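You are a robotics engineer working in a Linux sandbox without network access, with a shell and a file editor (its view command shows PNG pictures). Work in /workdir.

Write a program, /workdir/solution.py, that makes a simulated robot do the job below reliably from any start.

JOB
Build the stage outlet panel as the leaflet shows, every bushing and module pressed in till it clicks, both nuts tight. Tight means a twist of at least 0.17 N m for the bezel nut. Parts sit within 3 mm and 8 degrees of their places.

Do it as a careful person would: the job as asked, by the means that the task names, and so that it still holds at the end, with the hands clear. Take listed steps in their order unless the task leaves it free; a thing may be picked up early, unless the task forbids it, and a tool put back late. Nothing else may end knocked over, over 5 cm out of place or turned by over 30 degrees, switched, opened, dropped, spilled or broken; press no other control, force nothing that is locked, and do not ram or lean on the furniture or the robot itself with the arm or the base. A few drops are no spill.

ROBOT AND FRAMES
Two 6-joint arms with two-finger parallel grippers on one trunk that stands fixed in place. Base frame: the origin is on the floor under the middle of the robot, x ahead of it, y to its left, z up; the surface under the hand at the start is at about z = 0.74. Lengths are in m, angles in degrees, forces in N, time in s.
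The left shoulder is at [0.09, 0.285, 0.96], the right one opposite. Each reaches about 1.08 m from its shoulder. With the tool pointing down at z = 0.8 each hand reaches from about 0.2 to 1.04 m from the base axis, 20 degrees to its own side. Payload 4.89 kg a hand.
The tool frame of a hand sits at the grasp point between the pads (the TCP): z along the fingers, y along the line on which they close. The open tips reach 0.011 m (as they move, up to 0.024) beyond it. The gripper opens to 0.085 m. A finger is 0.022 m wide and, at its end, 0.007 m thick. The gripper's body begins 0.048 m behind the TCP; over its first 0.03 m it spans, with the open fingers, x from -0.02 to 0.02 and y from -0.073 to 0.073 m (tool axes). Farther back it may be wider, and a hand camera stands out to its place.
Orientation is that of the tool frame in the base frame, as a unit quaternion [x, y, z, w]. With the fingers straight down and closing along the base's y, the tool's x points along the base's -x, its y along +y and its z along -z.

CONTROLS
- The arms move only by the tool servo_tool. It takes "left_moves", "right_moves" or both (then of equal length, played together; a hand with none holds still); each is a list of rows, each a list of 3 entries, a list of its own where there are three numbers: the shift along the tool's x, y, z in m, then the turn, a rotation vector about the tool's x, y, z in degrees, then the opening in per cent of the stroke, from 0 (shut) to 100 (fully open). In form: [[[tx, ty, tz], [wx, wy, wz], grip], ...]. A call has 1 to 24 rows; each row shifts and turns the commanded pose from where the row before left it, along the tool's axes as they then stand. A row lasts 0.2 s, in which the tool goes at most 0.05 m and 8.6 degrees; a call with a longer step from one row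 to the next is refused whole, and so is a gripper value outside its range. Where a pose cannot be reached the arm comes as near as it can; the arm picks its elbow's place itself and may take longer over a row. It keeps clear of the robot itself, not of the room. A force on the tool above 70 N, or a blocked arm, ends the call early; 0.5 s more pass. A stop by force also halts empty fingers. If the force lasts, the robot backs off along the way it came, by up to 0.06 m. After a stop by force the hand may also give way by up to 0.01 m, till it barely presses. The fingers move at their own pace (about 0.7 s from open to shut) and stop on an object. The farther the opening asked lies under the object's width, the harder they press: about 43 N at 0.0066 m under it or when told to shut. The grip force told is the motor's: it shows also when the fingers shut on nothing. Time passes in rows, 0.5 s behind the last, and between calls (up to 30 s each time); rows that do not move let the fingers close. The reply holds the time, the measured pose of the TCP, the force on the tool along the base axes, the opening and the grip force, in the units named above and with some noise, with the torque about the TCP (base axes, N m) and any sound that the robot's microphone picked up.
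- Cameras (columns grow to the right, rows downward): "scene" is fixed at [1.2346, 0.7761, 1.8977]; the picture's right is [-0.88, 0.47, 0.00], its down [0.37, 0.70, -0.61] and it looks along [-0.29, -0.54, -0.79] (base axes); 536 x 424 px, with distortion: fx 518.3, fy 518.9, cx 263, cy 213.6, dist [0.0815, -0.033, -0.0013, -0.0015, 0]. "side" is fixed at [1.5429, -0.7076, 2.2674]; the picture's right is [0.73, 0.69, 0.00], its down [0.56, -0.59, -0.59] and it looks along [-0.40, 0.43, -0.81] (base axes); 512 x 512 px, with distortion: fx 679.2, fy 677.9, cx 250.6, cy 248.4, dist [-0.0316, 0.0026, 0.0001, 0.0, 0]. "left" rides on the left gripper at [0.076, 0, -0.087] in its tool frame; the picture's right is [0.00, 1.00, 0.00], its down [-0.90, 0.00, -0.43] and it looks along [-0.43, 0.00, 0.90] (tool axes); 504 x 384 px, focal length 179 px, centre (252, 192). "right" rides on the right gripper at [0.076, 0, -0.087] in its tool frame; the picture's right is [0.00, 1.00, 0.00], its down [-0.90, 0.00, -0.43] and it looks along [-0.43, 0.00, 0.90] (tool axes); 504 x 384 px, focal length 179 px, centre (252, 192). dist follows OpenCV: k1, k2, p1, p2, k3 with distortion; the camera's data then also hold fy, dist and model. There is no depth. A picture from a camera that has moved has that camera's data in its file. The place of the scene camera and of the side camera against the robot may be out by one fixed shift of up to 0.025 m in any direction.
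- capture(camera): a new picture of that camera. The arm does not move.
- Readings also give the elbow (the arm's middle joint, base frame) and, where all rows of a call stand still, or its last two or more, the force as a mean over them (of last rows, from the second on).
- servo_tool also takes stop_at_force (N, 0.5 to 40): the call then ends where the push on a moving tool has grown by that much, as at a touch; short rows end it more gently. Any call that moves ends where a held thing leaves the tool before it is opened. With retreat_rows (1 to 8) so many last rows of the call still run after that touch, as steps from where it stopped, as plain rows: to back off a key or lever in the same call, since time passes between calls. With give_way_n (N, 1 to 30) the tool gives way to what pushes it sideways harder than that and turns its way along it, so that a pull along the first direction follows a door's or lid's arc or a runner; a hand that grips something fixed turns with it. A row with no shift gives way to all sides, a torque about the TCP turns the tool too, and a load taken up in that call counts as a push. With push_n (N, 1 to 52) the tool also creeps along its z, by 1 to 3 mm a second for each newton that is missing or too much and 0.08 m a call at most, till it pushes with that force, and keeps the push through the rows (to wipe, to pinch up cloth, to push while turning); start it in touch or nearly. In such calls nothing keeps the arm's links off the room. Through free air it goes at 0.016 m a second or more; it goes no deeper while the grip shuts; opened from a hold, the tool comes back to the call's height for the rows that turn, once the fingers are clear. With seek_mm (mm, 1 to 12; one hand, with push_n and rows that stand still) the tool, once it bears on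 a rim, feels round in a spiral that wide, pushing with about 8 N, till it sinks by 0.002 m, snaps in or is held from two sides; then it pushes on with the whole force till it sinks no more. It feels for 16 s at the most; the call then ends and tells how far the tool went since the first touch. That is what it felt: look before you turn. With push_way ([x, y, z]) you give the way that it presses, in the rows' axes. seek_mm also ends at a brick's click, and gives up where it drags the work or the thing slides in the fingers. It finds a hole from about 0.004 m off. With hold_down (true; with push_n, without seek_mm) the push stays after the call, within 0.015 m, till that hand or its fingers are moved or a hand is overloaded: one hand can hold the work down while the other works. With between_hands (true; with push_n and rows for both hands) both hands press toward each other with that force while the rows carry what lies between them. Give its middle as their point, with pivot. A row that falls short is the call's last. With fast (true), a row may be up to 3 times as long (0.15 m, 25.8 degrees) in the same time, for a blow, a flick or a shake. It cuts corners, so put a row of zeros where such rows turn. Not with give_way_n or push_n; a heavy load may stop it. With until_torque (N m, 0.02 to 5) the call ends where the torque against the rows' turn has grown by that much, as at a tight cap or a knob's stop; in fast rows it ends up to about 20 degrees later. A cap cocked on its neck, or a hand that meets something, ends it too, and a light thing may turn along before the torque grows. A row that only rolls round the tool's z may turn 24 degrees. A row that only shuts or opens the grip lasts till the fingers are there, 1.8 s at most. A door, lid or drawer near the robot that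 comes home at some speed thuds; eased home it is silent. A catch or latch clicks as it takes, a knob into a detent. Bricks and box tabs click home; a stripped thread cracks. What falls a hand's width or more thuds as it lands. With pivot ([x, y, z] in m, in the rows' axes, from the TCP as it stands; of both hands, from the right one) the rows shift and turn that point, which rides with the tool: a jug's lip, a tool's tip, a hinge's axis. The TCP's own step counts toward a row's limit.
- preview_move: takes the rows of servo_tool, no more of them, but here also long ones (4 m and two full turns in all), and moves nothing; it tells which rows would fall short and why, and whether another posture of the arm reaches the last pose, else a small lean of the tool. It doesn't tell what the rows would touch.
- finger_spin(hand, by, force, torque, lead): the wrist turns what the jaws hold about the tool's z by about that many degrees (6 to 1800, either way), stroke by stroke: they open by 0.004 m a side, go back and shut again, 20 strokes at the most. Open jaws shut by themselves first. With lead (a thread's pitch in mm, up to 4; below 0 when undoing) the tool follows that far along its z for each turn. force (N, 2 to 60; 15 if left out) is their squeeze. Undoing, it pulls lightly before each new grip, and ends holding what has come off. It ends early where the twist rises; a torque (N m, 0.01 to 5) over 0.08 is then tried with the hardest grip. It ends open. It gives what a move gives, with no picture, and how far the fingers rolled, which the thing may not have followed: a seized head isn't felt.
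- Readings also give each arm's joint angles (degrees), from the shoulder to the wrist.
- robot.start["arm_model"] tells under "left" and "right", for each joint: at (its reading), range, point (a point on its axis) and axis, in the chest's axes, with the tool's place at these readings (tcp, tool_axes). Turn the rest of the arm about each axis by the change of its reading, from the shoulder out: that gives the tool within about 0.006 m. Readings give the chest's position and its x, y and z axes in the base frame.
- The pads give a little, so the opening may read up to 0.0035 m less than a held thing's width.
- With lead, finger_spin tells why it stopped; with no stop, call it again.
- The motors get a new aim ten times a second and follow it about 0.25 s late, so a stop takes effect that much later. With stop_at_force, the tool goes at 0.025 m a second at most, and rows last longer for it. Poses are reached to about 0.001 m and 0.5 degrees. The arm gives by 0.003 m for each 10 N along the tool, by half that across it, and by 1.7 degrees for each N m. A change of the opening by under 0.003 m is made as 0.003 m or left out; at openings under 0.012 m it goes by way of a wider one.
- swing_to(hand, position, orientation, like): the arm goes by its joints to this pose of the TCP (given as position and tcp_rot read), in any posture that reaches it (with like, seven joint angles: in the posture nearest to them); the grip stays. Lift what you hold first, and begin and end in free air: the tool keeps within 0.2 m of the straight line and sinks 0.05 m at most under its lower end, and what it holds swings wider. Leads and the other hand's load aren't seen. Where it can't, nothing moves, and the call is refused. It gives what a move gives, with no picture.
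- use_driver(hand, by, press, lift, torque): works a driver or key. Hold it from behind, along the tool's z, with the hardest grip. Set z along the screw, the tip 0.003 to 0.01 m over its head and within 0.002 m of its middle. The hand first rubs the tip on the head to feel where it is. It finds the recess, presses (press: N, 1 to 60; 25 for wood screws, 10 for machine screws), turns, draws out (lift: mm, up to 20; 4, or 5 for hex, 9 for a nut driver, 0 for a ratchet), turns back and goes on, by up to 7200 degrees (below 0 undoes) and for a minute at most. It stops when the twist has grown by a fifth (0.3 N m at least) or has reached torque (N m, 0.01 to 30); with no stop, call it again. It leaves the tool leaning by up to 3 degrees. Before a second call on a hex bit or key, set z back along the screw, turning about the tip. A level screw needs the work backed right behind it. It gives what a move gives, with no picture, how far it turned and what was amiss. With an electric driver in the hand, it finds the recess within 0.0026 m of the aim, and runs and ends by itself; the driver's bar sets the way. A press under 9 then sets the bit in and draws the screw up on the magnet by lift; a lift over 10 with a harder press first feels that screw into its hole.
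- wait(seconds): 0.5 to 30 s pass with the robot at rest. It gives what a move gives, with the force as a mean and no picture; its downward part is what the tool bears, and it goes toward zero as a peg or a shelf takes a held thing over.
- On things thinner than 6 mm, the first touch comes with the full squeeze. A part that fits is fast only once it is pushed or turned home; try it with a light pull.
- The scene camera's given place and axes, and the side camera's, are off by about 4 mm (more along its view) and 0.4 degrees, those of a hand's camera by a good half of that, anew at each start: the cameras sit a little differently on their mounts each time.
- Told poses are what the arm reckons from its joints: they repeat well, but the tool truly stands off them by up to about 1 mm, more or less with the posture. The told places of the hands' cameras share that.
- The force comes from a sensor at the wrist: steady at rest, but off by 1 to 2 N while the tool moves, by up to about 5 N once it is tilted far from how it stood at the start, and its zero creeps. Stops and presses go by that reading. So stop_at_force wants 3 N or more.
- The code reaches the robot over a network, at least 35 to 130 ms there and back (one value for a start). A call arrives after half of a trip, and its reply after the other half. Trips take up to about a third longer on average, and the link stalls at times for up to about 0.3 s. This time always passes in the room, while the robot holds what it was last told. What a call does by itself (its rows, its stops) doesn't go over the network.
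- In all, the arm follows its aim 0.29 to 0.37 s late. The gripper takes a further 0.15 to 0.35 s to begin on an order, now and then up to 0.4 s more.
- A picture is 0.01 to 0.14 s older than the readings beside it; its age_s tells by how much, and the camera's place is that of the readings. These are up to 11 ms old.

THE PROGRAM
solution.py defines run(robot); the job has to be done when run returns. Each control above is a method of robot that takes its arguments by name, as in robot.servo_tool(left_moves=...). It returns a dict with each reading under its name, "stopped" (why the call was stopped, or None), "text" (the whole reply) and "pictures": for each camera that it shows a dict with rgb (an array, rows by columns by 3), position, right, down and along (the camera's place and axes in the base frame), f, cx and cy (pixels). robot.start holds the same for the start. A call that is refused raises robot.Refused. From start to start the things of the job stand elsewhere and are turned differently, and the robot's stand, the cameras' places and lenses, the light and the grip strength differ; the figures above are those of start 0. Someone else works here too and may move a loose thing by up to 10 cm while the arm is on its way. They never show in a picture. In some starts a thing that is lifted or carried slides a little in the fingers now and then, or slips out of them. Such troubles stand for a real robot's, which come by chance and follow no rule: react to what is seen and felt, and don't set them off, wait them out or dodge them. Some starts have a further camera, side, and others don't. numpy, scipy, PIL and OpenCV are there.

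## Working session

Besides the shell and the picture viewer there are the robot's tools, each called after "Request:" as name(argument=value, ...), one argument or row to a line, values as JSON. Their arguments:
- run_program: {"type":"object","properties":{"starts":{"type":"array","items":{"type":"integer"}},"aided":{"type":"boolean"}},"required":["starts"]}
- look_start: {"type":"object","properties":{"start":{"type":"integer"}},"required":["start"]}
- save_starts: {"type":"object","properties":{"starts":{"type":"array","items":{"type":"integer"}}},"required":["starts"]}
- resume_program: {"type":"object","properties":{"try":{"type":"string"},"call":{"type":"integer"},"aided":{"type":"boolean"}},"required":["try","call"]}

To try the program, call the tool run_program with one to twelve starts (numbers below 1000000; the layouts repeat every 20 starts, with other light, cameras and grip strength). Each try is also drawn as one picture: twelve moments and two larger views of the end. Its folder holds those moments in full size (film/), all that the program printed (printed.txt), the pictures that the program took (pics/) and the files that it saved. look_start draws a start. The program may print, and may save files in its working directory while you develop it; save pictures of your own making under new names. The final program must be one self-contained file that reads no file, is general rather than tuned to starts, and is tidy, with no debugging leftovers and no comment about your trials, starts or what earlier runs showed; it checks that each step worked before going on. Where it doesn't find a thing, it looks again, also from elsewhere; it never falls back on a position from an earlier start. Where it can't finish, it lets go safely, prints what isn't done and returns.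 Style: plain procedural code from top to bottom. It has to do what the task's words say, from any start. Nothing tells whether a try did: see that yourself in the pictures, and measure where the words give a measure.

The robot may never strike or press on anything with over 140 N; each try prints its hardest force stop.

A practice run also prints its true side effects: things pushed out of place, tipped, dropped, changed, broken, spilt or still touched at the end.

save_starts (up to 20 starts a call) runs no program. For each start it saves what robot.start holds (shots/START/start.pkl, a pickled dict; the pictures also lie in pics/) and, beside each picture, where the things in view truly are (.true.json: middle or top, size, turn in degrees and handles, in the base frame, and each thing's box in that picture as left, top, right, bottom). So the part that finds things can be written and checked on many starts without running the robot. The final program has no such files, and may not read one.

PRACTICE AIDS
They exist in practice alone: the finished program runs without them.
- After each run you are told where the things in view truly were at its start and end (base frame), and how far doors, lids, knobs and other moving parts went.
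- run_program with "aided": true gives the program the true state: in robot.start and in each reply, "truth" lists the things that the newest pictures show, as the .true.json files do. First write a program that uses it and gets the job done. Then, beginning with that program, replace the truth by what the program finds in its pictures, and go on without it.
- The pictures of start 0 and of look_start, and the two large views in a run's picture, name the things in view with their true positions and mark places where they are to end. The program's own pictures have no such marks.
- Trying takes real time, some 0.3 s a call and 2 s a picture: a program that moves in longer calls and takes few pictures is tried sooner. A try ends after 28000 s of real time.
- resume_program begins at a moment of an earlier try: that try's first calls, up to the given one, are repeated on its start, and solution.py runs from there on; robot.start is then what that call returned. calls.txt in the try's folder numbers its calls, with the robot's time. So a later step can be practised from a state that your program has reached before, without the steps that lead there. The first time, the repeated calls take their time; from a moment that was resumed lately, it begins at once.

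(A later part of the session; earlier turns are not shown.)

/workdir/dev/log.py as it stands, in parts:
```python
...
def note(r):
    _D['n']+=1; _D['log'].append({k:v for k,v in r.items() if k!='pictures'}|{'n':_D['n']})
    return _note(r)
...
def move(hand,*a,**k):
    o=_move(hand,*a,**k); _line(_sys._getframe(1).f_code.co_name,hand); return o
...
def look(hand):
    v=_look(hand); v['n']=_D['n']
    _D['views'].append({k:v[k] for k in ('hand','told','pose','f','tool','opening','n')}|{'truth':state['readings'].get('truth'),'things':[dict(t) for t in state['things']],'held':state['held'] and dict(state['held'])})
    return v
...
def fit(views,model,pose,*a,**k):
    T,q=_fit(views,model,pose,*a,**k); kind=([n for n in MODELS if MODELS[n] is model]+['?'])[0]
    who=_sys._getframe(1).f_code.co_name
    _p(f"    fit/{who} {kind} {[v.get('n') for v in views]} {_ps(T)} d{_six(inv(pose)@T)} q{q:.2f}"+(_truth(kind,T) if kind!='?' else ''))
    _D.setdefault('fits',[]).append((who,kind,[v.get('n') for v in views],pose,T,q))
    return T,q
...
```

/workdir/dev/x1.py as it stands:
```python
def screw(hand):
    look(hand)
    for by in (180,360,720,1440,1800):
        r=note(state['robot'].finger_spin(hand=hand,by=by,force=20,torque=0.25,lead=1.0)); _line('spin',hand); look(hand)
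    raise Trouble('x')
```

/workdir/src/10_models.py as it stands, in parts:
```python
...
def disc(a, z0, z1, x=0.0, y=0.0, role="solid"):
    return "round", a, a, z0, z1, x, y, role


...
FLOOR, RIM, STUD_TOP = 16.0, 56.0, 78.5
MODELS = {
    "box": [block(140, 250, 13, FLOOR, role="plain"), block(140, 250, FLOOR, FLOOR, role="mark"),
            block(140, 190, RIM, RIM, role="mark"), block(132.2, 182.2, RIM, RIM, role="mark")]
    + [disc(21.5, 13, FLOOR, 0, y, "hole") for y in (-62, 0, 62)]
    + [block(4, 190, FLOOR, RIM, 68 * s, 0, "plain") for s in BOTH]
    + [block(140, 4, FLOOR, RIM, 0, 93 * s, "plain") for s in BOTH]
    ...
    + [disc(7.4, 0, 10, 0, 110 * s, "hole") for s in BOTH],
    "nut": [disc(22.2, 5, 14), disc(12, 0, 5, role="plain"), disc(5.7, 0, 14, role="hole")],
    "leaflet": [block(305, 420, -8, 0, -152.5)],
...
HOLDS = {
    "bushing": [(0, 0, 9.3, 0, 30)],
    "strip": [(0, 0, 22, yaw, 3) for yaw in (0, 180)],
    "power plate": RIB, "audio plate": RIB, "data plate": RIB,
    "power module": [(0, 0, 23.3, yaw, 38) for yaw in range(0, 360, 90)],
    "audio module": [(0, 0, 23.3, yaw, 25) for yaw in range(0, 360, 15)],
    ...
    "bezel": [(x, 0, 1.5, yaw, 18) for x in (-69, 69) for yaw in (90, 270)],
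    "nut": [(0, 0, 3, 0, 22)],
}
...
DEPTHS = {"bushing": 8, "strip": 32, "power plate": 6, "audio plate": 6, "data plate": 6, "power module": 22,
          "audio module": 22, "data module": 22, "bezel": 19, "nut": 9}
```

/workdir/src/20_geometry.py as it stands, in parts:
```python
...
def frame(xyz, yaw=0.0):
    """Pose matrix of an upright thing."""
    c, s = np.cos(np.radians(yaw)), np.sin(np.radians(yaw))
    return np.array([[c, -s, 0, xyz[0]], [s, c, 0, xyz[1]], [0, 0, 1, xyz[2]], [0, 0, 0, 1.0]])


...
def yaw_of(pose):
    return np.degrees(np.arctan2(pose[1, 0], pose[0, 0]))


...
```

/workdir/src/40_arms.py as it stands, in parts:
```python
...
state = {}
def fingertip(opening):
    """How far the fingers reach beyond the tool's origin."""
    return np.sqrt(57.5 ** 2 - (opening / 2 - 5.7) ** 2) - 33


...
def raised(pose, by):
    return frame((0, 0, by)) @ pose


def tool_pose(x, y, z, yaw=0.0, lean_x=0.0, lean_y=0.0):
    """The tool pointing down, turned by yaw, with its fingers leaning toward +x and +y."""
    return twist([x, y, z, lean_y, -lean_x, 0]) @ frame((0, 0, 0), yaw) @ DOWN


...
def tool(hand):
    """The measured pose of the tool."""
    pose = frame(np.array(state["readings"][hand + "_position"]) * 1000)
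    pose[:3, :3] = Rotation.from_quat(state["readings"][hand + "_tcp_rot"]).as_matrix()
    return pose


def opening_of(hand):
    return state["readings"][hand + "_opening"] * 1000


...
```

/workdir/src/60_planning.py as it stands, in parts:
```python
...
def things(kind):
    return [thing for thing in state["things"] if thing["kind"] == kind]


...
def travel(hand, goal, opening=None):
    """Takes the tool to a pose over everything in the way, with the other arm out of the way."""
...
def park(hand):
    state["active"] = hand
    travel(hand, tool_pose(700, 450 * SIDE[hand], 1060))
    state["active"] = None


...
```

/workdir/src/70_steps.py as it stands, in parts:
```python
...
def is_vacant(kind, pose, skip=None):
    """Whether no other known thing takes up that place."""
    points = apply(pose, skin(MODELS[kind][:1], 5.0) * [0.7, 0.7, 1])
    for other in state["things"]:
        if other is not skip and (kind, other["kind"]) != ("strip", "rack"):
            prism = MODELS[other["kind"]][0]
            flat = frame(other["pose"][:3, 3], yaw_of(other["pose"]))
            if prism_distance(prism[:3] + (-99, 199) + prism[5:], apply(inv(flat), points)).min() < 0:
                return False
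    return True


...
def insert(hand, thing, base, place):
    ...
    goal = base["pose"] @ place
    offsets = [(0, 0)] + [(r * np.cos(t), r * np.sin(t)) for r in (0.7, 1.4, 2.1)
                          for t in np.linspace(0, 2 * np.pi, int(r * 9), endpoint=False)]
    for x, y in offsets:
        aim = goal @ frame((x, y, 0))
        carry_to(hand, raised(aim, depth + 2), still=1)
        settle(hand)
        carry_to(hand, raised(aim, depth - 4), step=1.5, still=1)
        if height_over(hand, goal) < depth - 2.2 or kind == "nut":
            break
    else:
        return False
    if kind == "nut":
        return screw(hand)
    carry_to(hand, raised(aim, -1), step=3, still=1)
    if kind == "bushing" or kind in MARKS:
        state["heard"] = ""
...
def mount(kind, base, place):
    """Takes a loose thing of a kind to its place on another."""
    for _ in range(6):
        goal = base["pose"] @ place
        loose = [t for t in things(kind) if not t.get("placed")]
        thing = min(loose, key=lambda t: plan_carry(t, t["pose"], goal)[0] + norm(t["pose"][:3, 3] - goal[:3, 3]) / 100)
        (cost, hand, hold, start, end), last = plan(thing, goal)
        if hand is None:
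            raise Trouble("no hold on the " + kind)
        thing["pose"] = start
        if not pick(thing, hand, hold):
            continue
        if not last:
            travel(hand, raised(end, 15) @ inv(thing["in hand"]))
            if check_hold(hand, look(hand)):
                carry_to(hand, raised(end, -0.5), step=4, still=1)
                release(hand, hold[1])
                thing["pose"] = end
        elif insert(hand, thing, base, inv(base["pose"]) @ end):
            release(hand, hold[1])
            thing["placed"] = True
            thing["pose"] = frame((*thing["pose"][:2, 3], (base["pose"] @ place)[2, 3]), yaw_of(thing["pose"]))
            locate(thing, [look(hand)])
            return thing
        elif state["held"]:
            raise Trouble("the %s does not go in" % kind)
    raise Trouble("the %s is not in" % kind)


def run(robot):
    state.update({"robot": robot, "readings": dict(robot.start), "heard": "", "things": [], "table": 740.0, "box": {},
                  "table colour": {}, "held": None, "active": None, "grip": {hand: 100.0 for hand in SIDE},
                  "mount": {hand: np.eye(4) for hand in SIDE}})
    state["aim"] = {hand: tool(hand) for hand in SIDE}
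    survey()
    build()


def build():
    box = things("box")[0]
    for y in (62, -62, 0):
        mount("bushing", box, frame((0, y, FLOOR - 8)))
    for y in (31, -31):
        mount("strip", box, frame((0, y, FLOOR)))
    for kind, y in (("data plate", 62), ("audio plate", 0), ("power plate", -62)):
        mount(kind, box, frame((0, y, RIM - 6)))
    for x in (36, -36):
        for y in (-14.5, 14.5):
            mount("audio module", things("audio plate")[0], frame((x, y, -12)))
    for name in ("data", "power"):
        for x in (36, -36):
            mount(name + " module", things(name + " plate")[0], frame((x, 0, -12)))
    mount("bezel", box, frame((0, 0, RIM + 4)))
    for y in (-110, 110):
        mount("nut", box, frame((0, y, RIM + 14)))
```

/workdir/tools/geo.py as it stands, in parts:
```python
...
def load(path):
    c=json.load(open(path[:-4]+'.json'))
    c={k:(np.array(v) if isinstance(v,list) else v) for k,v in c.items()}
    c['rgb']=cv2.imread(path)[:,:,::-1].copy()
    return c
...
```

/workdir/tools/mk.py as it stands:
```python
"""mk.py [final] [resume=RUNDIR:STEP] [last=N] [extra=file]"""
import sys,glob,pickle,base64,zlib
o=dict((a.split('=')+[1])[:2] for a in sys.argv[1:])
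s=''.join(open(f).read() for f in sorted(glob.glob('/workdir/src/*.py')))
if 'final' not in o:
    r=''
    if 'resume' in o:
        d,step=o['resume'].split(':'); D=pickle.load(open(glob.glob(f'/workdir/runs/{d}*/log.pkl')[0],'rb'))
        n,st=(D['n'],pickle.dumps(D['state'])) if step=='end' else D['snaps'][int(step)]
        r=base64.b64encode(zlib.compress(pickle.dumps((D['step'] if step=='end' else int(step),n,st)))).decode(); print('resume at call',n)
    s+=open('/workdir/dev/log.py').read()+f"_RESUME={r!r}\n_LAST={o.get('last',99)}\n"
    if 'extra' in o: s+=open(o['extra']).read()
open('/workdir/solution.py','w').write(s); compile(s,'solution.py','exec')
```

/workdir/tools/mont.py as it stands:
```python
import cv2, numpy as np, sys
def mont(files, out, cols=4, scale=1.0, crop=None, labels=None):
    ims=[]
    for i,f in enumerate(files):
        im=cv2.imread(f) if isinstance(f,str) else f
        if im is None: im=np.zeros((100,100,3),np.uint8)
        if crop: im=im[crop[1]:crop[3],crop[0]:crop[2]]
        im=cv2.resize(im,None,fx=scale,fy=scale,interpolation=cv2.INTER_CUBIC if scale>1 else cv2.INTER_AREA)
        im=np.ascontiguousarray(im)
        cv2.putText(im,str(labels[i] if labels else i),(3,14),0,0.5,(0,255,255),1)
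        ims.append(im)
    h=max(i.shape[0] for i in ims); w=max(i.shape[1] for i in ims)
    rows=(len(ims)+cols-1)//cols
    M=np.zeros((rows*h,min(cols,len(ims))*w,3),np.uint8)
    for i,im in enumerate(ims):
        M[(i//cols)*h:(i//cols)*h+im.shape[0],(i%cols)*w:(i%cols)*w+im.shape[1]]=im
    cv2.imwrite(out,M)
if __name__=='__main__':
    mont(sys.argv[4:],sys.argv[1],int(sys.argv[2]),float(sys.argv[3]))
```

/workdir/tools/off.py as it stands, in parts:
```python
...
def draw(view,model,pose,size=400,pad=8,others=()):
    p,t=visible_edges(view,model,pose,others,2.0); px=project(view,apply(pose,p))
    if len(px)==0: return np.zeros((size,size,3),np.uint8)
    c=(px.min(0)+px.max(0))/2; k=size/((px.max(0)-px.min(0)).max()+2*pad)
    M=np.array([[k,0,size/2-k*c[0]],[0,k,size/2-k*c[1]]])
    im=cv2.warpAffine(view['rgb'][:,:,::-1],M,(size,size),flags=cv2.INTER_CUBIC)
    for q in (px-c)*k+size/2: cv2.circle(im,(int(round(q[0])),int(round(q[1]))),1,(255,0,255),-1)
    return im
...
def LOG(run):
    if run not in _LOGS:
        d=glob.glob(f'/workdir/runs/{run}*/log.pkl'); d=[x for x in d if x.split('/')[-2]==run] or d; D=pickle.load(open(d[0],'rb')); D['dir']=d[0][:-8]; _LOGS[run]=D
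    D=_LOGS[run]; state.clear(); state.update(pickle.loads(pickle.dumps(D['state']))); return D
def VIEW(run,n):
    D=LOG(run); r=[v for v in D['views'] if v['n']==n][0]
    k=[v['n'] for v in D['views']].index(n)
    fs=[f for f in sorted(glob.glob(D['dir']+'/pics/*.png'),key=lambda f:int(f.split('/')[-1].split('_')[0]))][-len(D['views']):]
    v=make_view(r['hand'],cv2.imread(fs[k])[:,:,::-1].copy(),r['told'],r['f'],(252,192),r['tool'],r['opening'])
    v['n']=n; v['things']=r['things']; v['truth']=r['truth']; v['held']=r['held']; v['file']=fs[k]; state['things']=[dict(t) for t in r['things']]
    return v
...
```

```bash
cd /workdir && cat tools/off.py; cat tools/st.sh; ls runs; cat runs/010*/log.txt | tail -40
```

```text
import os; os.environ['OMP_NUM_THREADS']=os.environ['OPENBLAS_NUM_THREADS']='1'
import sys,glob,json,pickle,itertools,time; sys.path.insert(0,'/workdir/tools')
for f in sorted(glob.glob('/workdir/src/*.py')): exec(compile(open(f).read(),f,'exec'))
from mont import mont
np.set_printoptions(precision=2,suppress=True,linewidth=170,legacy='1.25')
NAMES={'cable bushing':'bushing','barrier strip':'strip','power faceplate':'power plate','audio faceplate':'audio plate','data faceplate':'data plate','panel bezel':'bezel'}
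def true_things(truth):
    out=[]
    for t in truth or []:
        k=NAMES.get(t['name'],t['name']); c=np.array(t['centre'])*1000
        out.append((k,frame((c[0],c[1],t['foot_top_z'][0]*1000),t['yaw']-(0 if k=='strip' else 90))))
    return out
def survey_views(run,s):
    state.clear(); state.update(mount={h:np.eye(4) for h in SIDE},things=[],table=740.0); state['table colour']={}
    raw=pickle.load(open(f'/workdir/runs/{run:03d}_start{s}/views.pkl','rb'))
    vs=[make_view(r['hand'],r['rgb'],r['told'],r['f'],(252,192),r['tool'],r['opening']) for r in raw]
    tt={}
    for r in raw:
        for k,p in true_things(r['truth']): tt[(k,*p[:2,3])]=(k,p)
    return vs,list(tt.values())
def draw(view,model,pose,size=400,pad=8,others=()):
    p,t=visible_edges(view,model,pose,others,2.0); px=project(view,apply(pose,p))
    if len(px)==0: return np.zeros((size,size,3),np.uint8)
    c=(px.min(0)+px.max(0))/2; k=size/((px.max(0)-px.min(0)).max()+2*pad)
    M=np.array([[k,0,size/2-k*c[0]],[0,k,size/2-k*c[1]]])
    im=cv2.warpAffine(view['rgb'][:,:,::-1],M,(size,size),flags=cv2.INTER_CUBIC)
    for q in (px-c)*k+size/2: cv2.circle(im,(int(round(q[0])),int(round(q[1]))),1,(255,0,255),-1)
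    return im
_LOGS={}
def LOG(run):
    if run not in _LOGS:
        d=glob.glob(f'/workdir/runs/{run}*/log.pkl'); d=[x for x in d if x.split('/')[-2]==run] or d; D=pickle.load(open(d[0],'rb')); D['dir']=d[0][:-8]; _LOGS[run]=D
    D=_LOGS[run]; state.clear(); state.update(pickle.loads(pickle.dumps(D['state']))); return D
def VIEW(run,n):
    D=LOG(run); r=[v for v in D['views'] if v['n']==n][0]
    k=[v['n'] for v in D['views']].index(n)
    fs=[f for f in sorted(glob.glob(D['dir']+'/pics/*.png'),key=lambda f:int(f.split('/')[-1].split('_')[0]))][-len(D['views']):]
    v=make_view(r['hand'],cv2.imread(fs[k])[:,:,::-1].copy(),r['told'],r['f'],(252,192),r['tool'],r['opening'])
    v['n']=n; v['things']=r['things']; v['truth']=r['truth']; v['held']=r['held']; v['file']=fs[k]; state['things']=[dict(t) for t in r['things']]
    return v
def crop(view,point,half=40,size=400,gain=1.0):
    c=project(view,np.array([point]))[0]; k=size/(2*half)
    im=cv2.warpAffine(view['rgb'][:,:,::-1],np.array([[k,0,size/2-k*c[0]],[0,k,size/2-k*c[1]]]),(size,size),flags=cv2.INTER_CUBIC)
    return np.clip(im*gain,0,255).astype('u1')
def shape_fit(make,p0,items,iters=6,cal=False,sp=(5,5,0.01,0,0,5),prior=0.3):
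    """items: [views,T]"""
    p=np.array(p0,float); items=[[v,T] for v,T in items]
    for it in range(iters):
        A=[];B=[];Q=[]
        for item in items:
            if cal:
                state['mount'][item[0][0]['hand']]=np.eye(4); MODELS['box']=make(p)
                if it in (0,2,4): item[1]=calibrate(item[0][0]['hand'],item[0],item[1])
            else: item[1],q=fit(item[0],make(p),item[1],sp,reaches=(4,3,2) if it==0 else (2,)); Q.append(q)
        for vs,T in items:
            JJ=[];PP=[];bb=[]
            for v in vs:
                pts,tan=visible_edges(v,make(p),T)
                if len(pts)<8: continue
                found,nor,w=match_edges(v,T,pts,tan,3 if it<3 and not cal else 2)
                res=lambda v,T,P:((project(v,apply(T,P))-found)*nor).sum(1)
                base=res(v,T,pts); m0=make(p)
                def edge_d(pr):
                    side=abs(prism_distance(pr[:3]+(-999,999)+pr[5:],pts))
                    return np.where(side<1e-6,abs(prism_distance(pr,pts)),9+side)+9*(pr[7]=='plain')
                own=np.argmin([edge_d(pr) for pr in m0],0); J=[]
                for i in range(len(p)):
                    m1=make(p+0.01*np.eye(len(p))[i]); P=pts.copy()
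                    for j,(a,b) in enumerate(zip(m0,m1)):
                        s=own==j
                        P[s,0]=(P[s,0]-a[5])*b[1]/a[1]+b[5];P[s,1]=(P[s,1]-a[6])*b[2]/a[2]+b[6]
                        P[s,2]=(P[s,2]-a[3])*((b[4]-b[3])/(a[4]-a[3]) if a[4]>a[3] else 1)+b[3]
                    J.append((res(v,T,P)-base)/0.01)
                Jp=[(res(v,T@twist(0.01*np.eye(6)[i]),pts)-base)/0.01 for i in ((0,1,2,5) if cal else [i for i in range(6) if sp[i]>0.1])]
                if cal: Jp+=[(res({**v,'pose':v['pose']@twist(0.01*np.eye(6)[i])},T,pts)-base)/0.01 for i in range(6)]
                ww=np.sqrt(w/(1+(base/(1.0 if it<3 else 0.6))**2))[:,None]
                JJ.append(np.array(J).T*ww);PP.append(np.array(Jp).T*ww);bb.append(base*ww[:,0])
            J=np.vstack(JJ);Jp=np.vstack(PP);b=np.concatenate(bb); pi=np.linalg.pinv(Jp,1e-4)
            A.append(J-Jp@(pi@J));B.append(b-Jp@(pi@b))
        A=np.vstack(A);B=np.concatenate(B)
        p-=np.linalg.solve(A.T@A+np.eye(len(p))*prior,A.T@B)
    print(p,'q',np.round(Q,2)); return p,items
#!/bin/bash
# st.sh RUN STEP [width]
awk -v s="$2" '/^=== step/{p=($3==s)} p' /workdir/runs/$1*/log.txt | sed -E 's/ +/ /g; s/\[ /[/g; s/ \]/]/g; s/TRUE-est/TE/' | cut -c1-${3:-230}
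002_start7
003_start0
004_start0
005_start0
006_start0
007_start0
008_start11
008_start14
008_start17
008_start2
008_start5
008_start9
009_start0
010_start0
    fit/locate nut [443] [ 804.3 -279.6  739.3] y29.9 t0.0 d[-0.5  0.1  0.1  0.   0.  -0. ] q1.00
  #444 t724.4 travel r [ 804.3 -279.9  783.8   30.     0.     0. ] e[ 0.  -0.3  0.3] F[ 0.   0.3 -0.2] T[-0.03, 0.02, 0.01] op 30.4/0.0 
    fit/locate nut [445] [ 804.2 -279.9  739.3] y29.9 t0.0 d[-0.2 -0.3  0.   0.   0.  -0. ] q0.97
    fit/locate nut [443, 445] [ 804.3 -279.7  739.3] y29.9 t0.0 d[ 0.1  0.1 -0.   0.   0.  -0. ] q0.98
  #446 t726.2 pick r [ 804.3 -279.8  766.4   30.     0.     0. ] e[ 0.  -0.1 -0.1] F[0.7 0.2 0.7] T[-0.03, 0.11, 0.01] op 30.4/0.1 
  #447 t728.5 pick r [ 804.3 -279.7  766.5   29.5    0.     0. ] e[ 0.  0. -0.] F[ 0.5 -0.1  0.4] T[0.01, 0.07, 0.01] op 21.1/42.3 
  #448 t730.0 pick r [ 804.1 -279.4  786.6   29.5    0.     0. ] e[-0.2  0.3  0.1] F[ 0.3  0.2 -0.4] T[-0.02, 0.07, -0.01] op 21.1/42.2 
    fit/check_hold nut [449] [ 803.9 -279.8  759.3] y29.9 t0.1 d[-0.3 -0.2 -0.   0.1  0.   0. ] q0.98
  #450 t733.4 travel r [ 865.1 -109.3  874.3   -0.5   -0.    -0.2] e[ 0.2 -0.1 -0.5] F[ 1.1 -0.9 -0.1] T[0.12, 0.17, 0.0] op 21.1/41.9 
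    fit/check_hold nut [451] [ 865.2 -109.6  847.1] y-0.1 t0.3 d[ 0.5  0.   0.  -0.   0.2 -0. ] q0.95
    fit/insert box [451] [864.2   0.1 738.6] y0.0 t0.0 d[-0.6 -0.5  0.   0.   0.   0.2] q0.71
  #452 t735.6 travel r [ 864.1 -110.2  848.2   -0.5   -0.    -0.2] e[ 0.  -0.5  0.3] F[ 0.6  0.  -0.3] T[0.0, 0.11, 0.01] op 21.1/41.9 
    fit/check_hold nut [453] [ 864.  -110.1  820.9] y-0.1 t0.4 d[-0.2  0.4 -0.  -0.1  0.1 -0. ] q0.98
    fit/insert box [451, 453] [864.    0.5 738.6] y0.1 t0.0 d[-0.1  0.4  0.   0.   0.   0.1] q0.60
  #454 t737.1 carry_to r [ 864.5 -109.4  847.    -0.5    0.2    0.2] e[0.3 0.3 0.1] F[ 0.8  0.6 -0.3] T[-0.09, 0.15, 0.01] op 21.1/42.1 
  #455 t739.0 carry_to r [ 864.6 -109.4  842.6    0.     0.2    0.1] e[0.4 0.3 1.7] F[-0.6 -0.6  4. ] T[0.0, 0.08, -0.01] op 21.1/42.0 
  #457 t756.9 spin r [ 864.6 -109.4  842.1   -0.1    0.5    0.2] e[0.4 0.3 1.2] F[ 0.2  0.9 -0.6] T[-0.12, 0.06, 0.01] op 32.3/0.0 fingers rolled: 180.0 strokes: 3 
  #459 t786.0 spin r [ 864.4 -110.   841.     0.1    0.7    0.6] e[ 0.2 -0.3  0.1] F[ 0.7 -0.1  0. ] T[0.02, 0.13, 0.0] op 32.3/0.0 fingers rolled: 360.0 strokes: 4 
  #461 t837.7 spin r [ 864.3 -110.3  839.4    0.1    1.     1.8] e[ 0.1 -0.6 -1.5] F[ 0.8  0.  -0.9] T[0.01, 0.15, -0.01] op 32.3/0.0 fingers rolled: 720.0 strokes: 6 
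  #463 t903.5 spin r [ 865.2 -110.7  836.3 -140.     1.4    1.1] e[ 1.  -1.  -4.6] F[ 0.6 -0.1 -0.2] T[0.01, 0.12, 0.0] op 32.3/0.0 fingers rolled: 1040.0 strokes: 7 
  #465 t927.9 spin r [ 864.1 -109.8  836.5  -26.     1.     0.9] e[-0.1 -0.1 -4.4] F[-0.5  0.  -1. ] T[0.01, -0.05, -0.02] op 32.3/0.2 fingers rolled: 105.0 strokes: 3 stopped: the twist at the wrist rose to the torque asked for 
Traceback (most recent call last):
  File "solution.py", line 1045, in run
    (globals().get('experiment') or build)()
    ~~~~~~~~~~~~~~~~~~~~~~~~~~~~~~~~~~~~~~^^
  File "solution.py", line 984, in build
    mount("nut", box, frame((0, y, RIM + 14)))
    ~~~~~^^^^^^^^^^^^^^^^^^^^^^^^^^^^^^^^^^^^^
  File "solution.py", line 1037, in mount
    return _mount(kind,*a,**k)
  File "solution.py", line 948, in mount
    elif insert(hand, thing, base, inv(base["pose"]) @ end):
         ~~~~~~^^^^^^^^^^^^^^^^^^^^^^^^^^^^^^^^^^^^^^^^^^^^
  File "solution.py", line 918, in insert
    return screw(hand)
  File "solution.py", line 1059, in screw
    raise Trouble('x')
<run_path>.Trouble: x

END real 199s
```

View /workdir/start0/pics/000_scene.png

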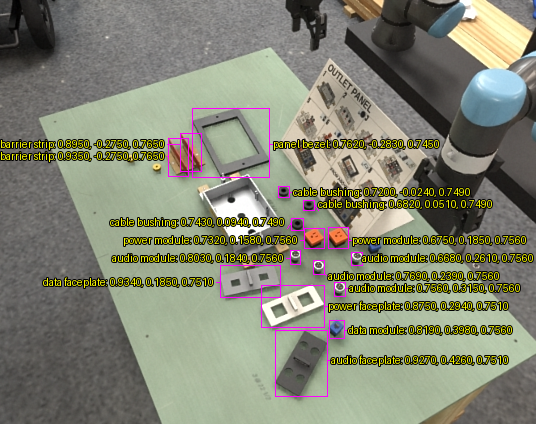

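```bash
cd /workdir && ls runs/010_start0 runs/010_start0/film; cat runs/010_start0/printed.txt | tail; tail -5 runs/010_start0/calls.txt; nproc; free -g; python3 - <<'E'
import pickle
D=pickle.load(open('runs/010_start0/log.pkl','rb'))
for r in D['log'][-3:]:
    print(r['text']); print([ (t['name'],t['centre'],t.get('tilt')) for t in r.get('truth') or []])
print(D['log'][-1]['truth'][0])
E
```

```text
runs/010_start0:
calls.txt
film
film.png
log.pkl
log.txt
pics
printed.txt
solution.py

runs/010_start0/film:
00_0s.png
01_37s.png
02_80s.png
03_116s.png
04_164s.png
05_209s.png
06_291s.png
07_365s.png
08_505s.png
09_623s.png
10_838s.png
11_928s.png
EXC Trouble('x') step 18
462 837.8 s capture
463 903.5 s finger_spin
464 903.6 s capture
465 927.9 s finger_spin
466 928.0 s capture
2
               total        used        free      shared  buff/cache   available
Mem:               3           0           3           0           0           3
Swap:              0           0           0
taken
[('barrier strip', [0.865, -0.03, 0.775], 0), ('barrier strip', [0.865, 0.031, 0.776], 2), ('power faceplate', [0.864, -0.062, 0.802], 0), ('audio faceplate', [0.866, 0.001, 0.801], 0), ('data faceplate', [0.864, 0.062, 0.801], 0), ('panel bezel', [0.865, 0.0, 0.809], 2), ('cable bushing', [0.865, 0.0, 0.757], 0), ('cable bushing', [0.865, -0.062, 0.757], 0), ('cable bushing', [0.865, 0.062, 0.757], 0), ('power module', [0.9, -0.062, 0.795], 0), ('power module', [0.828, -0.062, 0.795], 0), ('audio module', [0.902, -0.014, 0.795], 0), ('audio module', [0.902, 0.015, 0.795], 0), ('audio module', [0.83, 0.015, 0.795], 0), ('audio module', [0.83, -0.014, 0.795], 0), ('data module', [0.9, 0.062, 0.795], 0)]
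t: 927.9
left_position: [0.6996, 0.4494, 1.0611]
left_tcp_rot: [-0.002, 1.0, -0.001, -0.001]
left_ft_force: [0.7, 1.3, -0.4]
left_mean force: [0.62, 1.45, -0.49]
left_wrist_torque: [-0.18, 0.11, -0.01]
left_opening: 0.0308
left_grip_force: 0.2
left_joint angles: [-14.7, 19.1, 0.0, 79.5, 98.5, 90.0, -14.6]
left_elbow: [0.1961, 0.4491, 1.3618]
right_position: [0.8641, -0.1098, 0.8365]
right_tcp_rot: [0.225, 0.974, 0.01, 0.007]
right_ft_force: [-0.5, 0.0, -1.0]
right_mean force: [-0.16, -0.03, -0.81]
right_wrist_torque: [0.01, -0.05, -0.02]
right_opening: 0.0323
right_grip_force: 0.2
right_joint angles: [11.9, 59.6, 0.0, 45.0, 105.8, 89.3, 37.9]
right_elbow: [0.4171, -0.3371, 1.1751]
chest position: [0.0001, -0.0001, 0.96]
chest axes: [[1.0, 0.0, 0.0], [0.0, 1.0, 0.0], [0.0, 0.0, 1.0]]
fingers rolled: 105.0
strokes: 3
stopped: the twist at the wrist rose to the torque asked for
[('barrier strip', [0.865, -0.03, 0.775], 0), ('barrier strip', [0.865, 0.031, 0.776], 2), ('power faceplate', [0.864, -0.062, 0.802], 0), ('audio faceplate', [0.866, 0.001, 0.801], 0), ('data faceplate', [0.864, 0.062, 0.801], 0), ('panel bezel', [0.865, 0.0, 0.811], 4), ('cable bushing', [0.865, 0.0, 0.757], 0), ('cable bushing', [0.865, -0.062, 0.757], 0), ('cable bushing', [0.865, 0.062, 0.757], 0), ('power module', [0.9, -0.062, 0.795], 0), ('power module', [0.828, -0.062, 0.795], 0), ('audio module', [0.902, -0.014, 0.795], 0), ('audio module', [0.902, 0.015, 0.795], 0), ('audio module', [0.83, 0.015, 0.795], 0), ('audio module', [0.83, -0.014, 0.795], 0), ('data module', [0.9, 0.062, 0.795], 0)]
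taken
[('barrier strip', [0.865, -0.03, 0.775], 0), ('barrier strip', [0.865, 0.031, 0.776], 2), ('power faceplate', [0.864, -0.062, 0.802], 0), ('audio faceplate', [0.866, 0.001, 0.801], 0), ('data faceplate', [0.864, 0.062, 0.801], 0), ('panel bezel', [0.865, 0.0, 0.811], 4), ('cable bushing', [0.865, 0.0, 0.757], 0), ('cable bushing', [0.865, -0.062, 0.757], 0), ('cable bushing', [0.865, 0.062, 0.757], 0), ('power module', [0.9, -0.062, 0.795], 0), ('power module', [0.828, -0.062, 0.795], 0), ('audio module', [0.902, -0.014, 0.795], 0), ('audio module', [0.902, 0.015, 0.795], 0), ('audio module', [0.83, 0.015, 0.795], 0), ('audio module', [0.83, -0.014, 0.795], 0), ('data module', [0.9, 0.062, 0.795], 0)]
{'name': 'barrier strip', 'centre': [0.865, -0.03, 0.775], 'size': [0.13, 0.003, 0.039], 'yaw': 0.0, 'tilt': 0, 'foot_top_z': [0.756, 0.795]}
```

```bash
cd /workdir && cat > /tmp/a.py <<'E'
exec(open('/workdir/tools/off.py').read())
D=LOG('010'); ims=[]
for n in [v['n'] for v in D['views']][-6:]:
    v=VIEW('010',n); box=things('box')[0]['pose']
    best=[]
    for z in np.arange(66,80,1.):
        T,q=fit([v],MODELS['nut'],box@frame((0,-110,z)),(0.05,0.05,3,0,0,0))
        best.append((q,(inv(box)@T)[:3,3],T))
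    q,p,T=max(best,key=lambda b:b[0]); 
    T2,q2=fit([v],MODELS['nut'],T,(3,3,3,0,0,0))
    print(n,q,p,(inv(box)@T2)[:3,3],q2,'tool',v['tool'][:3,3],box[:3,3]); ims.append(draw(v,MODELS['nut'],T,300,20))
cv2.imwrite('/workdir/v/a.png',np.vstack([np.hstack(ims[:3]),np.hstack(ims[3:])]))
E
python3 /tmp/a.py
```

```text
456 0.9512195121951219 [   0.   -110.     77.18] [   0.2  -110.28   76.95] 0.926829268292683 tool [ 864.6 -109.4  842.6] [864.04   0.55 738.63]
458 0.8769230769230769 [   0.   -110.     76.79] [  -0.25 -110.1    77.17] 0.8615384615384616 tool [ 864.6 -109.4  842.1] [864.04   0.55 738.63]
460 0.9076923076923077 [   0.   -110.01   75.98] [   0.26 -110.26   75.66] 0.8923076923076924 tool [ 864.4 -110.   841. ] [864.04   0.55 738.63]
462 0.90625 [   0.   -110.01   73.74] [   0.33 -110.36   73.33] 0.953125 tool [ 864.3 -110.3  839.4] [864.04   0.55 738.63]
464 0.84375 [   0.01 -110.02   69.95] [   0.92 -110.     70.96] 0.9375 tool [ 865.2 -110.7  836.3] [864.04   0.55 738.63]
466 0.9538461538461539 [   0.01 -109.99   70.87] [   0.02 -109.8    71.02] 0.9384615384615385 tool [ 864.1 -109.8  836.5] [864.04   0.55 738.63]
```

```bash
cd /workdir && python3 - <<'E'
import re
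p='src/10_models.py'; s=open(p).read()
s=s.replace('''"nut": [disc(22.2, 5, 14), disc(12, 0, 5, role="plain"), disc(5.7, 0, 14, role="hole")]''','''"nut": [disc(22.2, 6, 15), disc(12, 0, 6, role="plain"), disc(5.7, 0, 15, role="hole")]''')
s=s.replace('''"nut": [(0, 0, 3, 0, 22)]''','''"nut": [(0, 0, 4.5, 0, 22)]''').replace('"nut": 9}','"nut": 9.5}')
open(p,'w').write(s)
p='src/70_steps.py'; s=open(p).read()
s=s.replace(''' < depth - 2.2 or kind == "nut":''',''' < depth - 2.2:''')
s=s.replace('''        return screw(hand)
''','''        return True
''')
s=s.replace('''            thing["placed"] = True
            thing["pose"] = frame((*thing["pose"][:2, 3], (base["pose"] @ place)[2, 3]), yaw_of(thing["pose"]))
''','''            thing["placed"], thing["hand"], thing["place"] = True, hand, place
            if kind == "nut":
                return thing
            thing["pose"] = frame((*thing["pose"][:2, 3], (base["pose"] @ place)[2, 3]), yaw_of(thing["pose"]))
''')
s=s.replace('''def run(robot):''','''def spin(nut, by, torque):
    """Turns a nut on its stud. Tells whether the twist rose to the torque, and how far the nut stands over the bezel."""
    hand = nut["hand"]
    seat = state["box"][hand] @ nut["place"]
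    at = tool_pose(*seat[:2, 3], nut["pose"][2, 3] + HOLDS["nut"][0][2] + fingertip(22))
    if norm(tool(hand)[:3, 3] - at[:3, 3]) > 5:
        travel(hand, raised(at, 20), 30)
    move(hand, at, opening=30, step=8, still=1)
    reply = note(state["robot"].finger_spin(hand=hand, by=by, force=20, torque=torque, lead=1.0))
    state["aim"][hand], state["grip"][hand] = tool(hand), opening_of(hand) / 0.85
    height = max(0, nut["pose"][2, 3] - seat[2, 3] - reply["fingers rolled"] / 360)
    nut["pose"] = fit([look(hand)], MODELS["nut"], raised(seat, height), (0.2, 0.2, 1, 0, 0, 0))[0]
    move(hand)
    return bool(reply["stopped"]), nut["pose"][2, 3] - seat[2, 3]


def run_down(nut):
    gap = 6
    for _ in range(6):
        stopped, gap = spin(nut, min(900, 360 * (gap - 1)), 0.08)
        if gap < 1.6:
            break
    move(nut["hand"], raised(state["aim"][nut["hand"]], 25), step=8, still=1)


def tighten(nut):
    for _ in range(6):
        stopped, gap = spin(nut, 900, 0.26)
        if stopped:
            break
    move(nut["hand"], raised(state["aim"][nut["hand"]], 25), step=8, still=1)


def run(robot):''')
s=s.replace('''    for y in (-110, 110):
        mount("nut", box, frame((0, y, RIM + 14)))
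''','''    nuts = []
    for y in (-110, 110):
        nuts.append(mount("nut", box, frame((0, y, RIM + 14))))
        run_down(nuts[-1])
    for nut in (nuts[1], nuts[0], nuts[1]):
        tighten(nut)
    park(state["active"])
''')
open(p,'w').write(s)
E
python3 tools/mk.py resume=009:18
```

```text
resume at call 428
```

Request:
resume_program(
  try="009_start0",
  call=428,
  aided=true,
)

```text
start 0: the program ran to its end; ended at 1178 s after 101 calls; force stops 0; side effects: none; picture: runs/011_start0/film.png
truly, at the start (base frame, m): barrier strip middle [0.935, -0.275, 0.765], turned 90.0 degrees; barrier strip middle [0.895, -0.275, 0.765], turned 90.0 degrees; power faceplate middle [0.875, 0.294, 0.751], turned 86.0 degrees; audio faceplate middle [0.927, 0.426, 0.751], turned 122.0 degrees; data faceplate middle [0.934, 0.185, 0.751], turned 76.0 degrees; panel bezel middle [0.762, -0.283, 0.745], turned 85.0 degrees; cable bushing middle [0.682, 0.051, 0.749], turned 59.0 degrees; cable bushing middle [0.72, -0.024, 0.749], turned 120.0 degrees; cable bushing middle [0.743, 0.094, 0.749], turned 113.0 degrees; power module middle [0.732, 0.158, 0.756], turned 92.0 degrees; power module middle [0.675, 0.185, 0.756], turned 90.0 degrees; audio module middle [0.803, 0.184, 0.756], turned 108.0 degrees; audio module middle [0.769, 0.239, 0.756], turned 93.0 degrees; audio module middle [0.668, 0.261, 0.756], turned 60.0 degrees; audio module middle [0.756, 0.315, 0.756], turned 83.0 degrees; data module middle [0.819, 0.398, 0.756], turned 106.0 degrees
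truly, at the end (base frame, m): barrier strip middle [0.865, -0.03, 0.775], turned 0.0 degrees; power faceplate middle [0.864, -0.062, 0.801], turned 90.0 degrees; audio faceplate middle [0.866, 0.001, 0.801], turned 90.0 degrees; data faceplate middle [0.864, 0.062, 0.801], turned 90.0 degrees; panel bezel middle [0.865, 0.001, 0.805], turned 90.0 degrees; power module middle [0.9, -0.062, 0.795], turned 90.0 degrees; power module middle [0.828, -0.062, 0.795], turned 91.0 degrees; audio module middle [0.902, -0.014, 0.795], turned 91.0 degrees; audio module middle [0.902, 0.015, 0.795], turned 91.0 degrees; audio module middle [0.83, 0.015, 0.795], turned 90.0 degrees; audio module middle [0.83, -0.014, 0.795], turned 90.0 degrees; data module middle [0.9, 0.062, 0.795], turned 90.0 degrees; data module middle [0.828, 0.062, 0.795], turned 91.0 degrees; bezel nut middle [0.865, 0.11, 0.817], turned -166.0 degrees; bezel nut middle [0.865, -0.11, 0.817], turned 118.0 degrees
```

```bash
cd /workdir && (tools/st.sh 011 18 200; tools/st.sh 011 19 200) | grep -v "travel\|fit/locate" | cut -c1-210
```

```text
=== step 18 nut at call 428 real 0s
PLAN nut at [1002.8 -276.3 739.2] y0.0 t0.0 cost 3.3 right last False (4.6s) w22 pitch 22 [998.5 -277.4 770.3 15. 21.3 5.7] [800.9 -281.6 770.3 29.9 19.1 11.]
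 #433 t706.1 pick r [997.1 -276.9 769.9 15. 21.2 5.8] e[0.4 0.6 -0.2] F[0.2 -0.4 0.8] T[0.05, 0.08, 0.01] op 30.4/0.1 
 #434 t708.2 pick r [997.1 -276.9 770.1 15. 21.2 5.8] e[0.4 0.6 0.] F[-0.1 -0.3 0.7] T[0.05, 0.04, 0.01] op 21.1/41.9 
 #435 t709.6 pick r [997.1 -277.1 789.4 15. 21.2 5.8] e[0.4 0.4 -0.7] F[0.8 -0.2 -0.1] T[0.02, 0.14, -0.01] op 21.1/41.6 
 fit/check_hold nut [436] [1000.4 -276. 758.2] y15.0 t0.2 d[-0.4 0.1 -0. -0. 0.2 0.] q0.93
 fit/check_hold nut [438] [804.4 -279.8 754.1] y29.8 t0.2 d[-0.2 0.1 -0. -0. 0.2 0.] q0.98
 #439 t714.7 carry_to r [801.7 -281.5 770.3 29.9 19.5 10.9] e[-0.1 -0.1 0.5] F[0.1 -0.7 0.2] T[0.08, 0.07, 0.04] op 21.1/42.1 
 #440 t716.2 release r [801.7 -281.5 770.3 29.9 19.5 10.9] e[-0.1 -0.1 0.5] F[0. -0.9 0.4] T[0.09, 0.04, 0.04] op 26.5/0.1 
 #441 t717.9 release r [801.7 -281.6 795.3 29.9 19.5 10.9] e[-0.1 -0.2 0.5] F[0.6 -0.6 -0.1] T[0.08, 0.09, 0.03] op 26.5/0.2 
PLAN nut at [804.7 -279.4 739.2] y29.9 t0.0 cost 0.2 right last True (0.0s) w22 pitch 0 [804.7 -279.4 768. 29.9 0. 0.] [864.5 -109.4 837.3 -0.1 0. 0.]
 #446 t724.4 pick r [805.6 -279.2 767.8 29.9 0.2 -0.2] e[0. 0.2 0.1] F[-0.1 0.6 -0.1] T[-0.07, 0.01, 0.01] op 30.4/0.1 
 #447 t726.7 pick r [805.6 -279.2 767.9 29.9 -0.3 0.1] e[0. 0.2 0.2] F[0.3 0.8 0.3] T[-0.11, 0.04, 0.01] op 21.1/42.3 
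 #448 t728.1 pick r [805.8 -279.1 787.5 29.9 -0.3 0.1] e[0.2 0.3 -0.2] F[0.2 0.2 -0.9] T[-0.04, 0.05, 0.0] op 21.1/42.2 
 fit/check_hold nut [449] [805.3 -279.3 758.5] y29.9 t0.0 d[-0.4 0. -0. 0. 0. 0.] q1.00
 fit/check_hold nut [451] [863.7 -109.2 847.9] y-0.1 t0.1 d[0.1 -0.1 -0. 0. 0.2 0.] q0.95
 fit/insert box [451] [864.9 -0. 738.6] y-0.3 t0.0 d[0.1 -0.6 -0. 0. 0. -0.2] q0.77
 fit/check_hold nut [453] [864.2 -110.1 821.] y-0.1 t0.2 d[-0.2 -0. -0. -0. 0.1 0.] q0.95
 fit/insert box [451, 453] [864.9 -0.1 738.6] y-0.3 t0.0 d[0. -0. -0. 0. 0. -0.] q0.64
 #454 t735.2 carry_to r [864.6 -110.1 848.9 -0.1 -0.1 0.1] e[-0.1 -0.1 -0.2] F[0.7 0. 0.1] T[0.0, 0.1, 0.02] op 21.1/42.1 
 #455 t736.9 carry_to r [864.6 -109.7 843.9 -0.1 -0.1 0.2] e[-0.1 0.3 0.8] F[1.3 1. 2.4] T[0.04, 0.14, 0.0] op 21.1/41.9 
 #456 t738.4 release r [864.5 -109.6 842.9 -0.1 -0.1 0.2] e[-0.2 0.4 -0.2] F[1. -0.4 -0.4] T[0.05, 0.17, 0.0] op 26.5/0.1 
 #457 t740.1 release r [864.2 -110.5 867.7 -0.1 -0.1 0.2] e[-0.5 -0.5 -0.4] F[0.8 -0.1 -0.5] T[0.02, 0.13, -0.01] op 26.5/0.0 
 #459 t743.3 spin r [864. -109.1 843.7 -0.1 -0.1 0.2] e[-0.5 0.3 0.] F[1. -0.1 0.4] T[0.02, 0.17, -0.01] op 30.4/0.0 
 fit/spin nut [461] [864.5 -109.6 812.] y-0.1 t0.0 d[-0. -0.1 -0.4 0. 0. 0.] q0.91
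 #462 t807.1 spin r [864.9 -109.8 842.1 -0. 0.6 0.6] e[0. 0.1 0.] F[0.7 -0.5 -0.5] T[0.09, 0.12, -0.01] op 32.3/0.0 
 #463 t808.1 spin r [864.1 -109.5 839.9 0. 0.3 0.2] e[-0.4 -0.1 -0.9] F[0.2 -0.8 0.1] T[0.12, 0.05, 0.0] op 29.3/0.2 
 fit/spin nut [465] [864.6 -109.7 809.6] y-0.1 t0.0 d[0.1 -0.2 -0. 0. 0. 0.] q0.92
 #466 t871.0 spin r [865.5 -109.9 837.8 16.2 0. 0.8] e[0. 0. 0.] F[0.6 0.4 0.2] T[-0.07, 0.11, 0.0] op 32.3/0.0 
 #467 t872.7 run_down r [865.6 -109.7 862.9 16.2 0. 0.8] e[0.1 0.2 0.1] F[0.6 0.3 -0.8] T[-0.03, 0.11, -0.01] op 32.3/0.0 
=== step 19 nut at call 467 real 137s
PLAN nut at [1058.3 -344.6 739.2] y0.0 t0.0 cost 5.6 right last False (6.0s) w22 pitch 30 [1050.7 -346.7 770.2 15. 29. 7.8] [716.9 32.4 770.2 104.7 -7.6 29.]
 #472 t886.2 pick r [1048.3 -346.2 769.9 15. 28.7 7.6] e[-0. -0.2 0.1] F[0.8 -0.8 0.6] T[0.09, 0.16, 0.06] op 29.3/0.1 
 #473 t888.3 pick r [1048.3 -346.3 769.8 15. 28.7 7.6] e[-0. -0.3 0.] F[0.8 -1.2 0.6] T[0.13, 0.16, 0.08] op 21.6/41.8 
 #474 t889.8 pick r [1048. -346.2 789.6 15. 28.7 7.6] e[-0.3 -0.2 -0.2] F[0.5 -1.1 -0.4] T[0.14, 0.09, 0.07] op 21.6/41.7 
 fit/check_hold nut [475] [1055.4 -344.3 758.6] y15.0 t0.2 d[-0.3 -0. -0. 0. 0.2 0.] q0.85
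 fit/check_hold nut [478] [714.5 40.1 753.2] y104.6 t0.3 d[0.4 0. 0. -0. 0.1 -0.] q0.85
 #479 t899.6 carry_to r [716.3 32.1 769.8 104.6 -7.3 28.8] e[-0.6 0.1 0.1] F[0.4 0.5 0.1] T[0.0, 0.03, 0.04] op 21.6/41.8 
 #480 t901.0 release r [716.3 32.6 768.9 104.6 -7.3 28.8] e[-0.6 0.6 -0.8] F[0.6 0.7 -0.5] T[-0.02, 0.08, 0.07] op 26.5/0.0 
 #481 t902.7 release r [717. 31.9 794.1 104.6 -7.3 28.8] e[0.1 -0.1 -0.6] F[0.3 1.6 -0.9] T[-0.11, 0.06, 0.05] op 26.5/0.1 
PLAN nut at [714.9 39.9 739.2] y104.7 t0.0 cost 0.9 left last True (0.0s) w22 pitch 0 [714.9 39.9 768. -75.3 0. 0.] [865.5 109.9 837.3 -0.3 0. 0.]
 #487 t915.9 pick l [715.1 39.8 768.2 -75.2 -0.1 -0.1] e[0.2 0.2 0.2] F[0.5 1.2 -0.1] T[-0.17, 0.08, 0.0] op 30.8/0.2 
 #488 t918.0 pick l [715.1 39.8 768.3 -75.2 -0.1 -0.1] e[0.2 0.2 0.3] F[0.5 1. -0.1] T[-0.14, 0.09, 0.0] op 21.6/42.1 
 #489 t919.5 pick l [715.1 40. 788.6 -75.2 -0.1 -0.1] e[0.2 0.4 0.6] F[0.7 1.1 -1.] T[-0.14, 0.1, -0.02] op 21.6/42.4 
 fit/check_hold nut [490] [715. 39.9 759.6] y-75.3 t0.2 d[-0.1 -0.1 0. -0. -0.2 0.] q1.00
 fit/check_hold nut [492] [865. 108.2 849.2] y-0.5 t0.2 d[-0.3 0. -0. -0. -0. 0.] q1.00
 fit/insert box [492] [864.8 -1. 739.8] y0.1 t0.0 d[-0.3 0.4 -0. 0. 0. 0.1] q0.88
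 fit/check_hold nut [494] [864.3 108.7 822.5] y0.0 t0.4 d[0.4 -0. 0. -0. 0.2 -0.] q0.98
 fit/insert box [492, 494] [864.8 -1. 739.8] y0.1 t0.0 d[-0. 0. 0. 0. 0. -0.] q0.00
 #495 t926.9 carry_to l [864.7 108.8 850.3 0.1 0.5 0.1] e[0.1 -0.3 -0.] F[0.7 1.2 -0.4] T[-0.16, 0.1, -0.01] op 21.6/42.3 
 #496 t928.6 carry_to l [864.8 109.2 844.7 0.1 0.5 0.1] e[0.2 0.1 0.4] F[1.9 2.8 -0.7] T[-0.17, 0.1, 0.01] op 21.6/42.2 
 #497 t929.9 release l [864.8 109.2 844.8 0.1 0.5 0.] e[0.2 0.1 0.5] F[0.5 1.2 -0.2] T[-0.16, 0.08, -0.01] op 26.5/0.1 
 #498 t931.6 release l [864.7 108.9 868.9 0.1 0.5 0.] e[0.1 -0.2 -0.4] F[0.8 0.8 -0.7] T[-0.12, 0.12, -0.03] op 26.5/0.0 
 #500 t934.8 spin l [865.2 109. 844.4 0.1 -0. 0.3] e[-0. 0.4 -0.] F[0.6 1. -0.1] T[-0.14, 0.09, -0.01] op 30.4/0.0 
 fit/spin nut [502] [865.2 108.9 812.7] y-0.1 t0.0 d[-0. 0.3 -0.5 0. 0. 0.] q0.86
 #503 t997.3 spin l [864.5 109.2 842.2 0. 0.3 0.7] e[0. 0. -0.1] F[0.7 0.1 -0.4] T[0.0, 0.11, -0.02] op 32.3/0.0 
 #504 t998.4 spin l [865.4 108.9 841. 0. 0. 0.3] e[0.2 0.3 -0.5] F[0.5 0.9 -0.1] T[-0.12, 0.07, -0.01] op 29.3/0.0 
 fit/spin nut [506] [865.2 108.8 810.5] y-0.1 t0.0 d[-0. 0.2 -0.3 0. 0. 0.] q0.94
 #507 t1041.0 spin l [864.9 109.2 839.5 -141.8 0.3 0.6] e[0. 0. 0.1] F[0.5 1. 0.1] T[-0.15, 0.08, -0.03] op 32.3/0.0 
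 #508 t1042.7 run_down l [864.9 109.4 864.5 -141.8 0.3 0.6] e[0. 0.2 0.1] F[0.6 1. -0.4] T[-0.14, 0.1, -0.02] op 32.3/0.0 
 #510 t1049.3 spin l [864.5 108.8 838.9 0.2 0.1 0.] e[-0.7 0.2 -0.4] F[0.9 0.9 0.4] T[-0.13, 0.14, 0.0] op 29.3/0.1 
 fit/spin nut [512] [865.2 108.9 809.2] y-0.1 t0.0 d[-0. 0.3 -0.6 0. 0. 0.] q0.84
 #513 t1098.7 spin l [865.2 109.3 837.5 -3.2 0.6 -0.5] e[0. 0. 0.] F[0.3 1.3 0.1] T[-0.18, 0.05, -0.02] op 33.2/0.0 
 #514 t1100.4 tighten l [865.2 109.6 862.7 -3.2 0.6 -0.5] e[0. 0.3 0.2] F[0.9 0.9 -0.1] T[-0.12, 0.14, -0.02] op 33.2/0.1 
 #517 t1109.0 spin r [864.2 -109.4 838.1 -0.1 0. 0.1] e[-0.3 0. -0.2] F[0.9 -0.3 0.] T[0.05, 0.17, 0.0] op 30.4/0.0 
 fit/spin nut [519] [864.5 -109.5 808.8] y-0.1 t0.0 d[0. -0.1 0.2 0. 0. 0.] q0.95
 #520 t1149.3 spin r [865. -109.8 838. 13. 0.1 0.2] e[0. 0. 0.1] F[0.9 -0.4 -0.5] T[0.07, 0.16, 0.01] op 33.2/0.0 
 #521 t1151.0 tighten r [865. -109.6 862.6 13. 0.1 0.2] e[0. 0.2 -0.3] F[0.2 -0.2 -1.] T[0.04, 0.05, -0.02] op 33.2/0.0 
 #524 t1159.7 spin l [865.4 109. 837.6 0.1 0.2 0.2] e[0.2 0.4 -0.4] F[0.4 0.5 0.2] T[-0.07, 0.06, 0.0] op 30.4/0.0 
 fit/spin nut [526] [865.2 108.9 809.6] y-0.1 t0.0 d[-0. 0.3 -0.2 0. 0. 0.] q0.88
 #527 t1173.1 spin l [865.5 109.4 837.7 -3.2 -0. -0.1] e[0. 0. 0.] F[0.3 1.3 0.5] T[-0.17, 0.05, 0.0] op 32.3/0.1 
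 #528 t1174.8 tighten l [865.7 109.2 862.6 -3.2 -0. -0.1] e[0.2 -0.2 -0.1] F[0.7 1.1 -0.1] T[-0.15, 0.1, -0.02] op 32.3/0.2 
END real 343s
```

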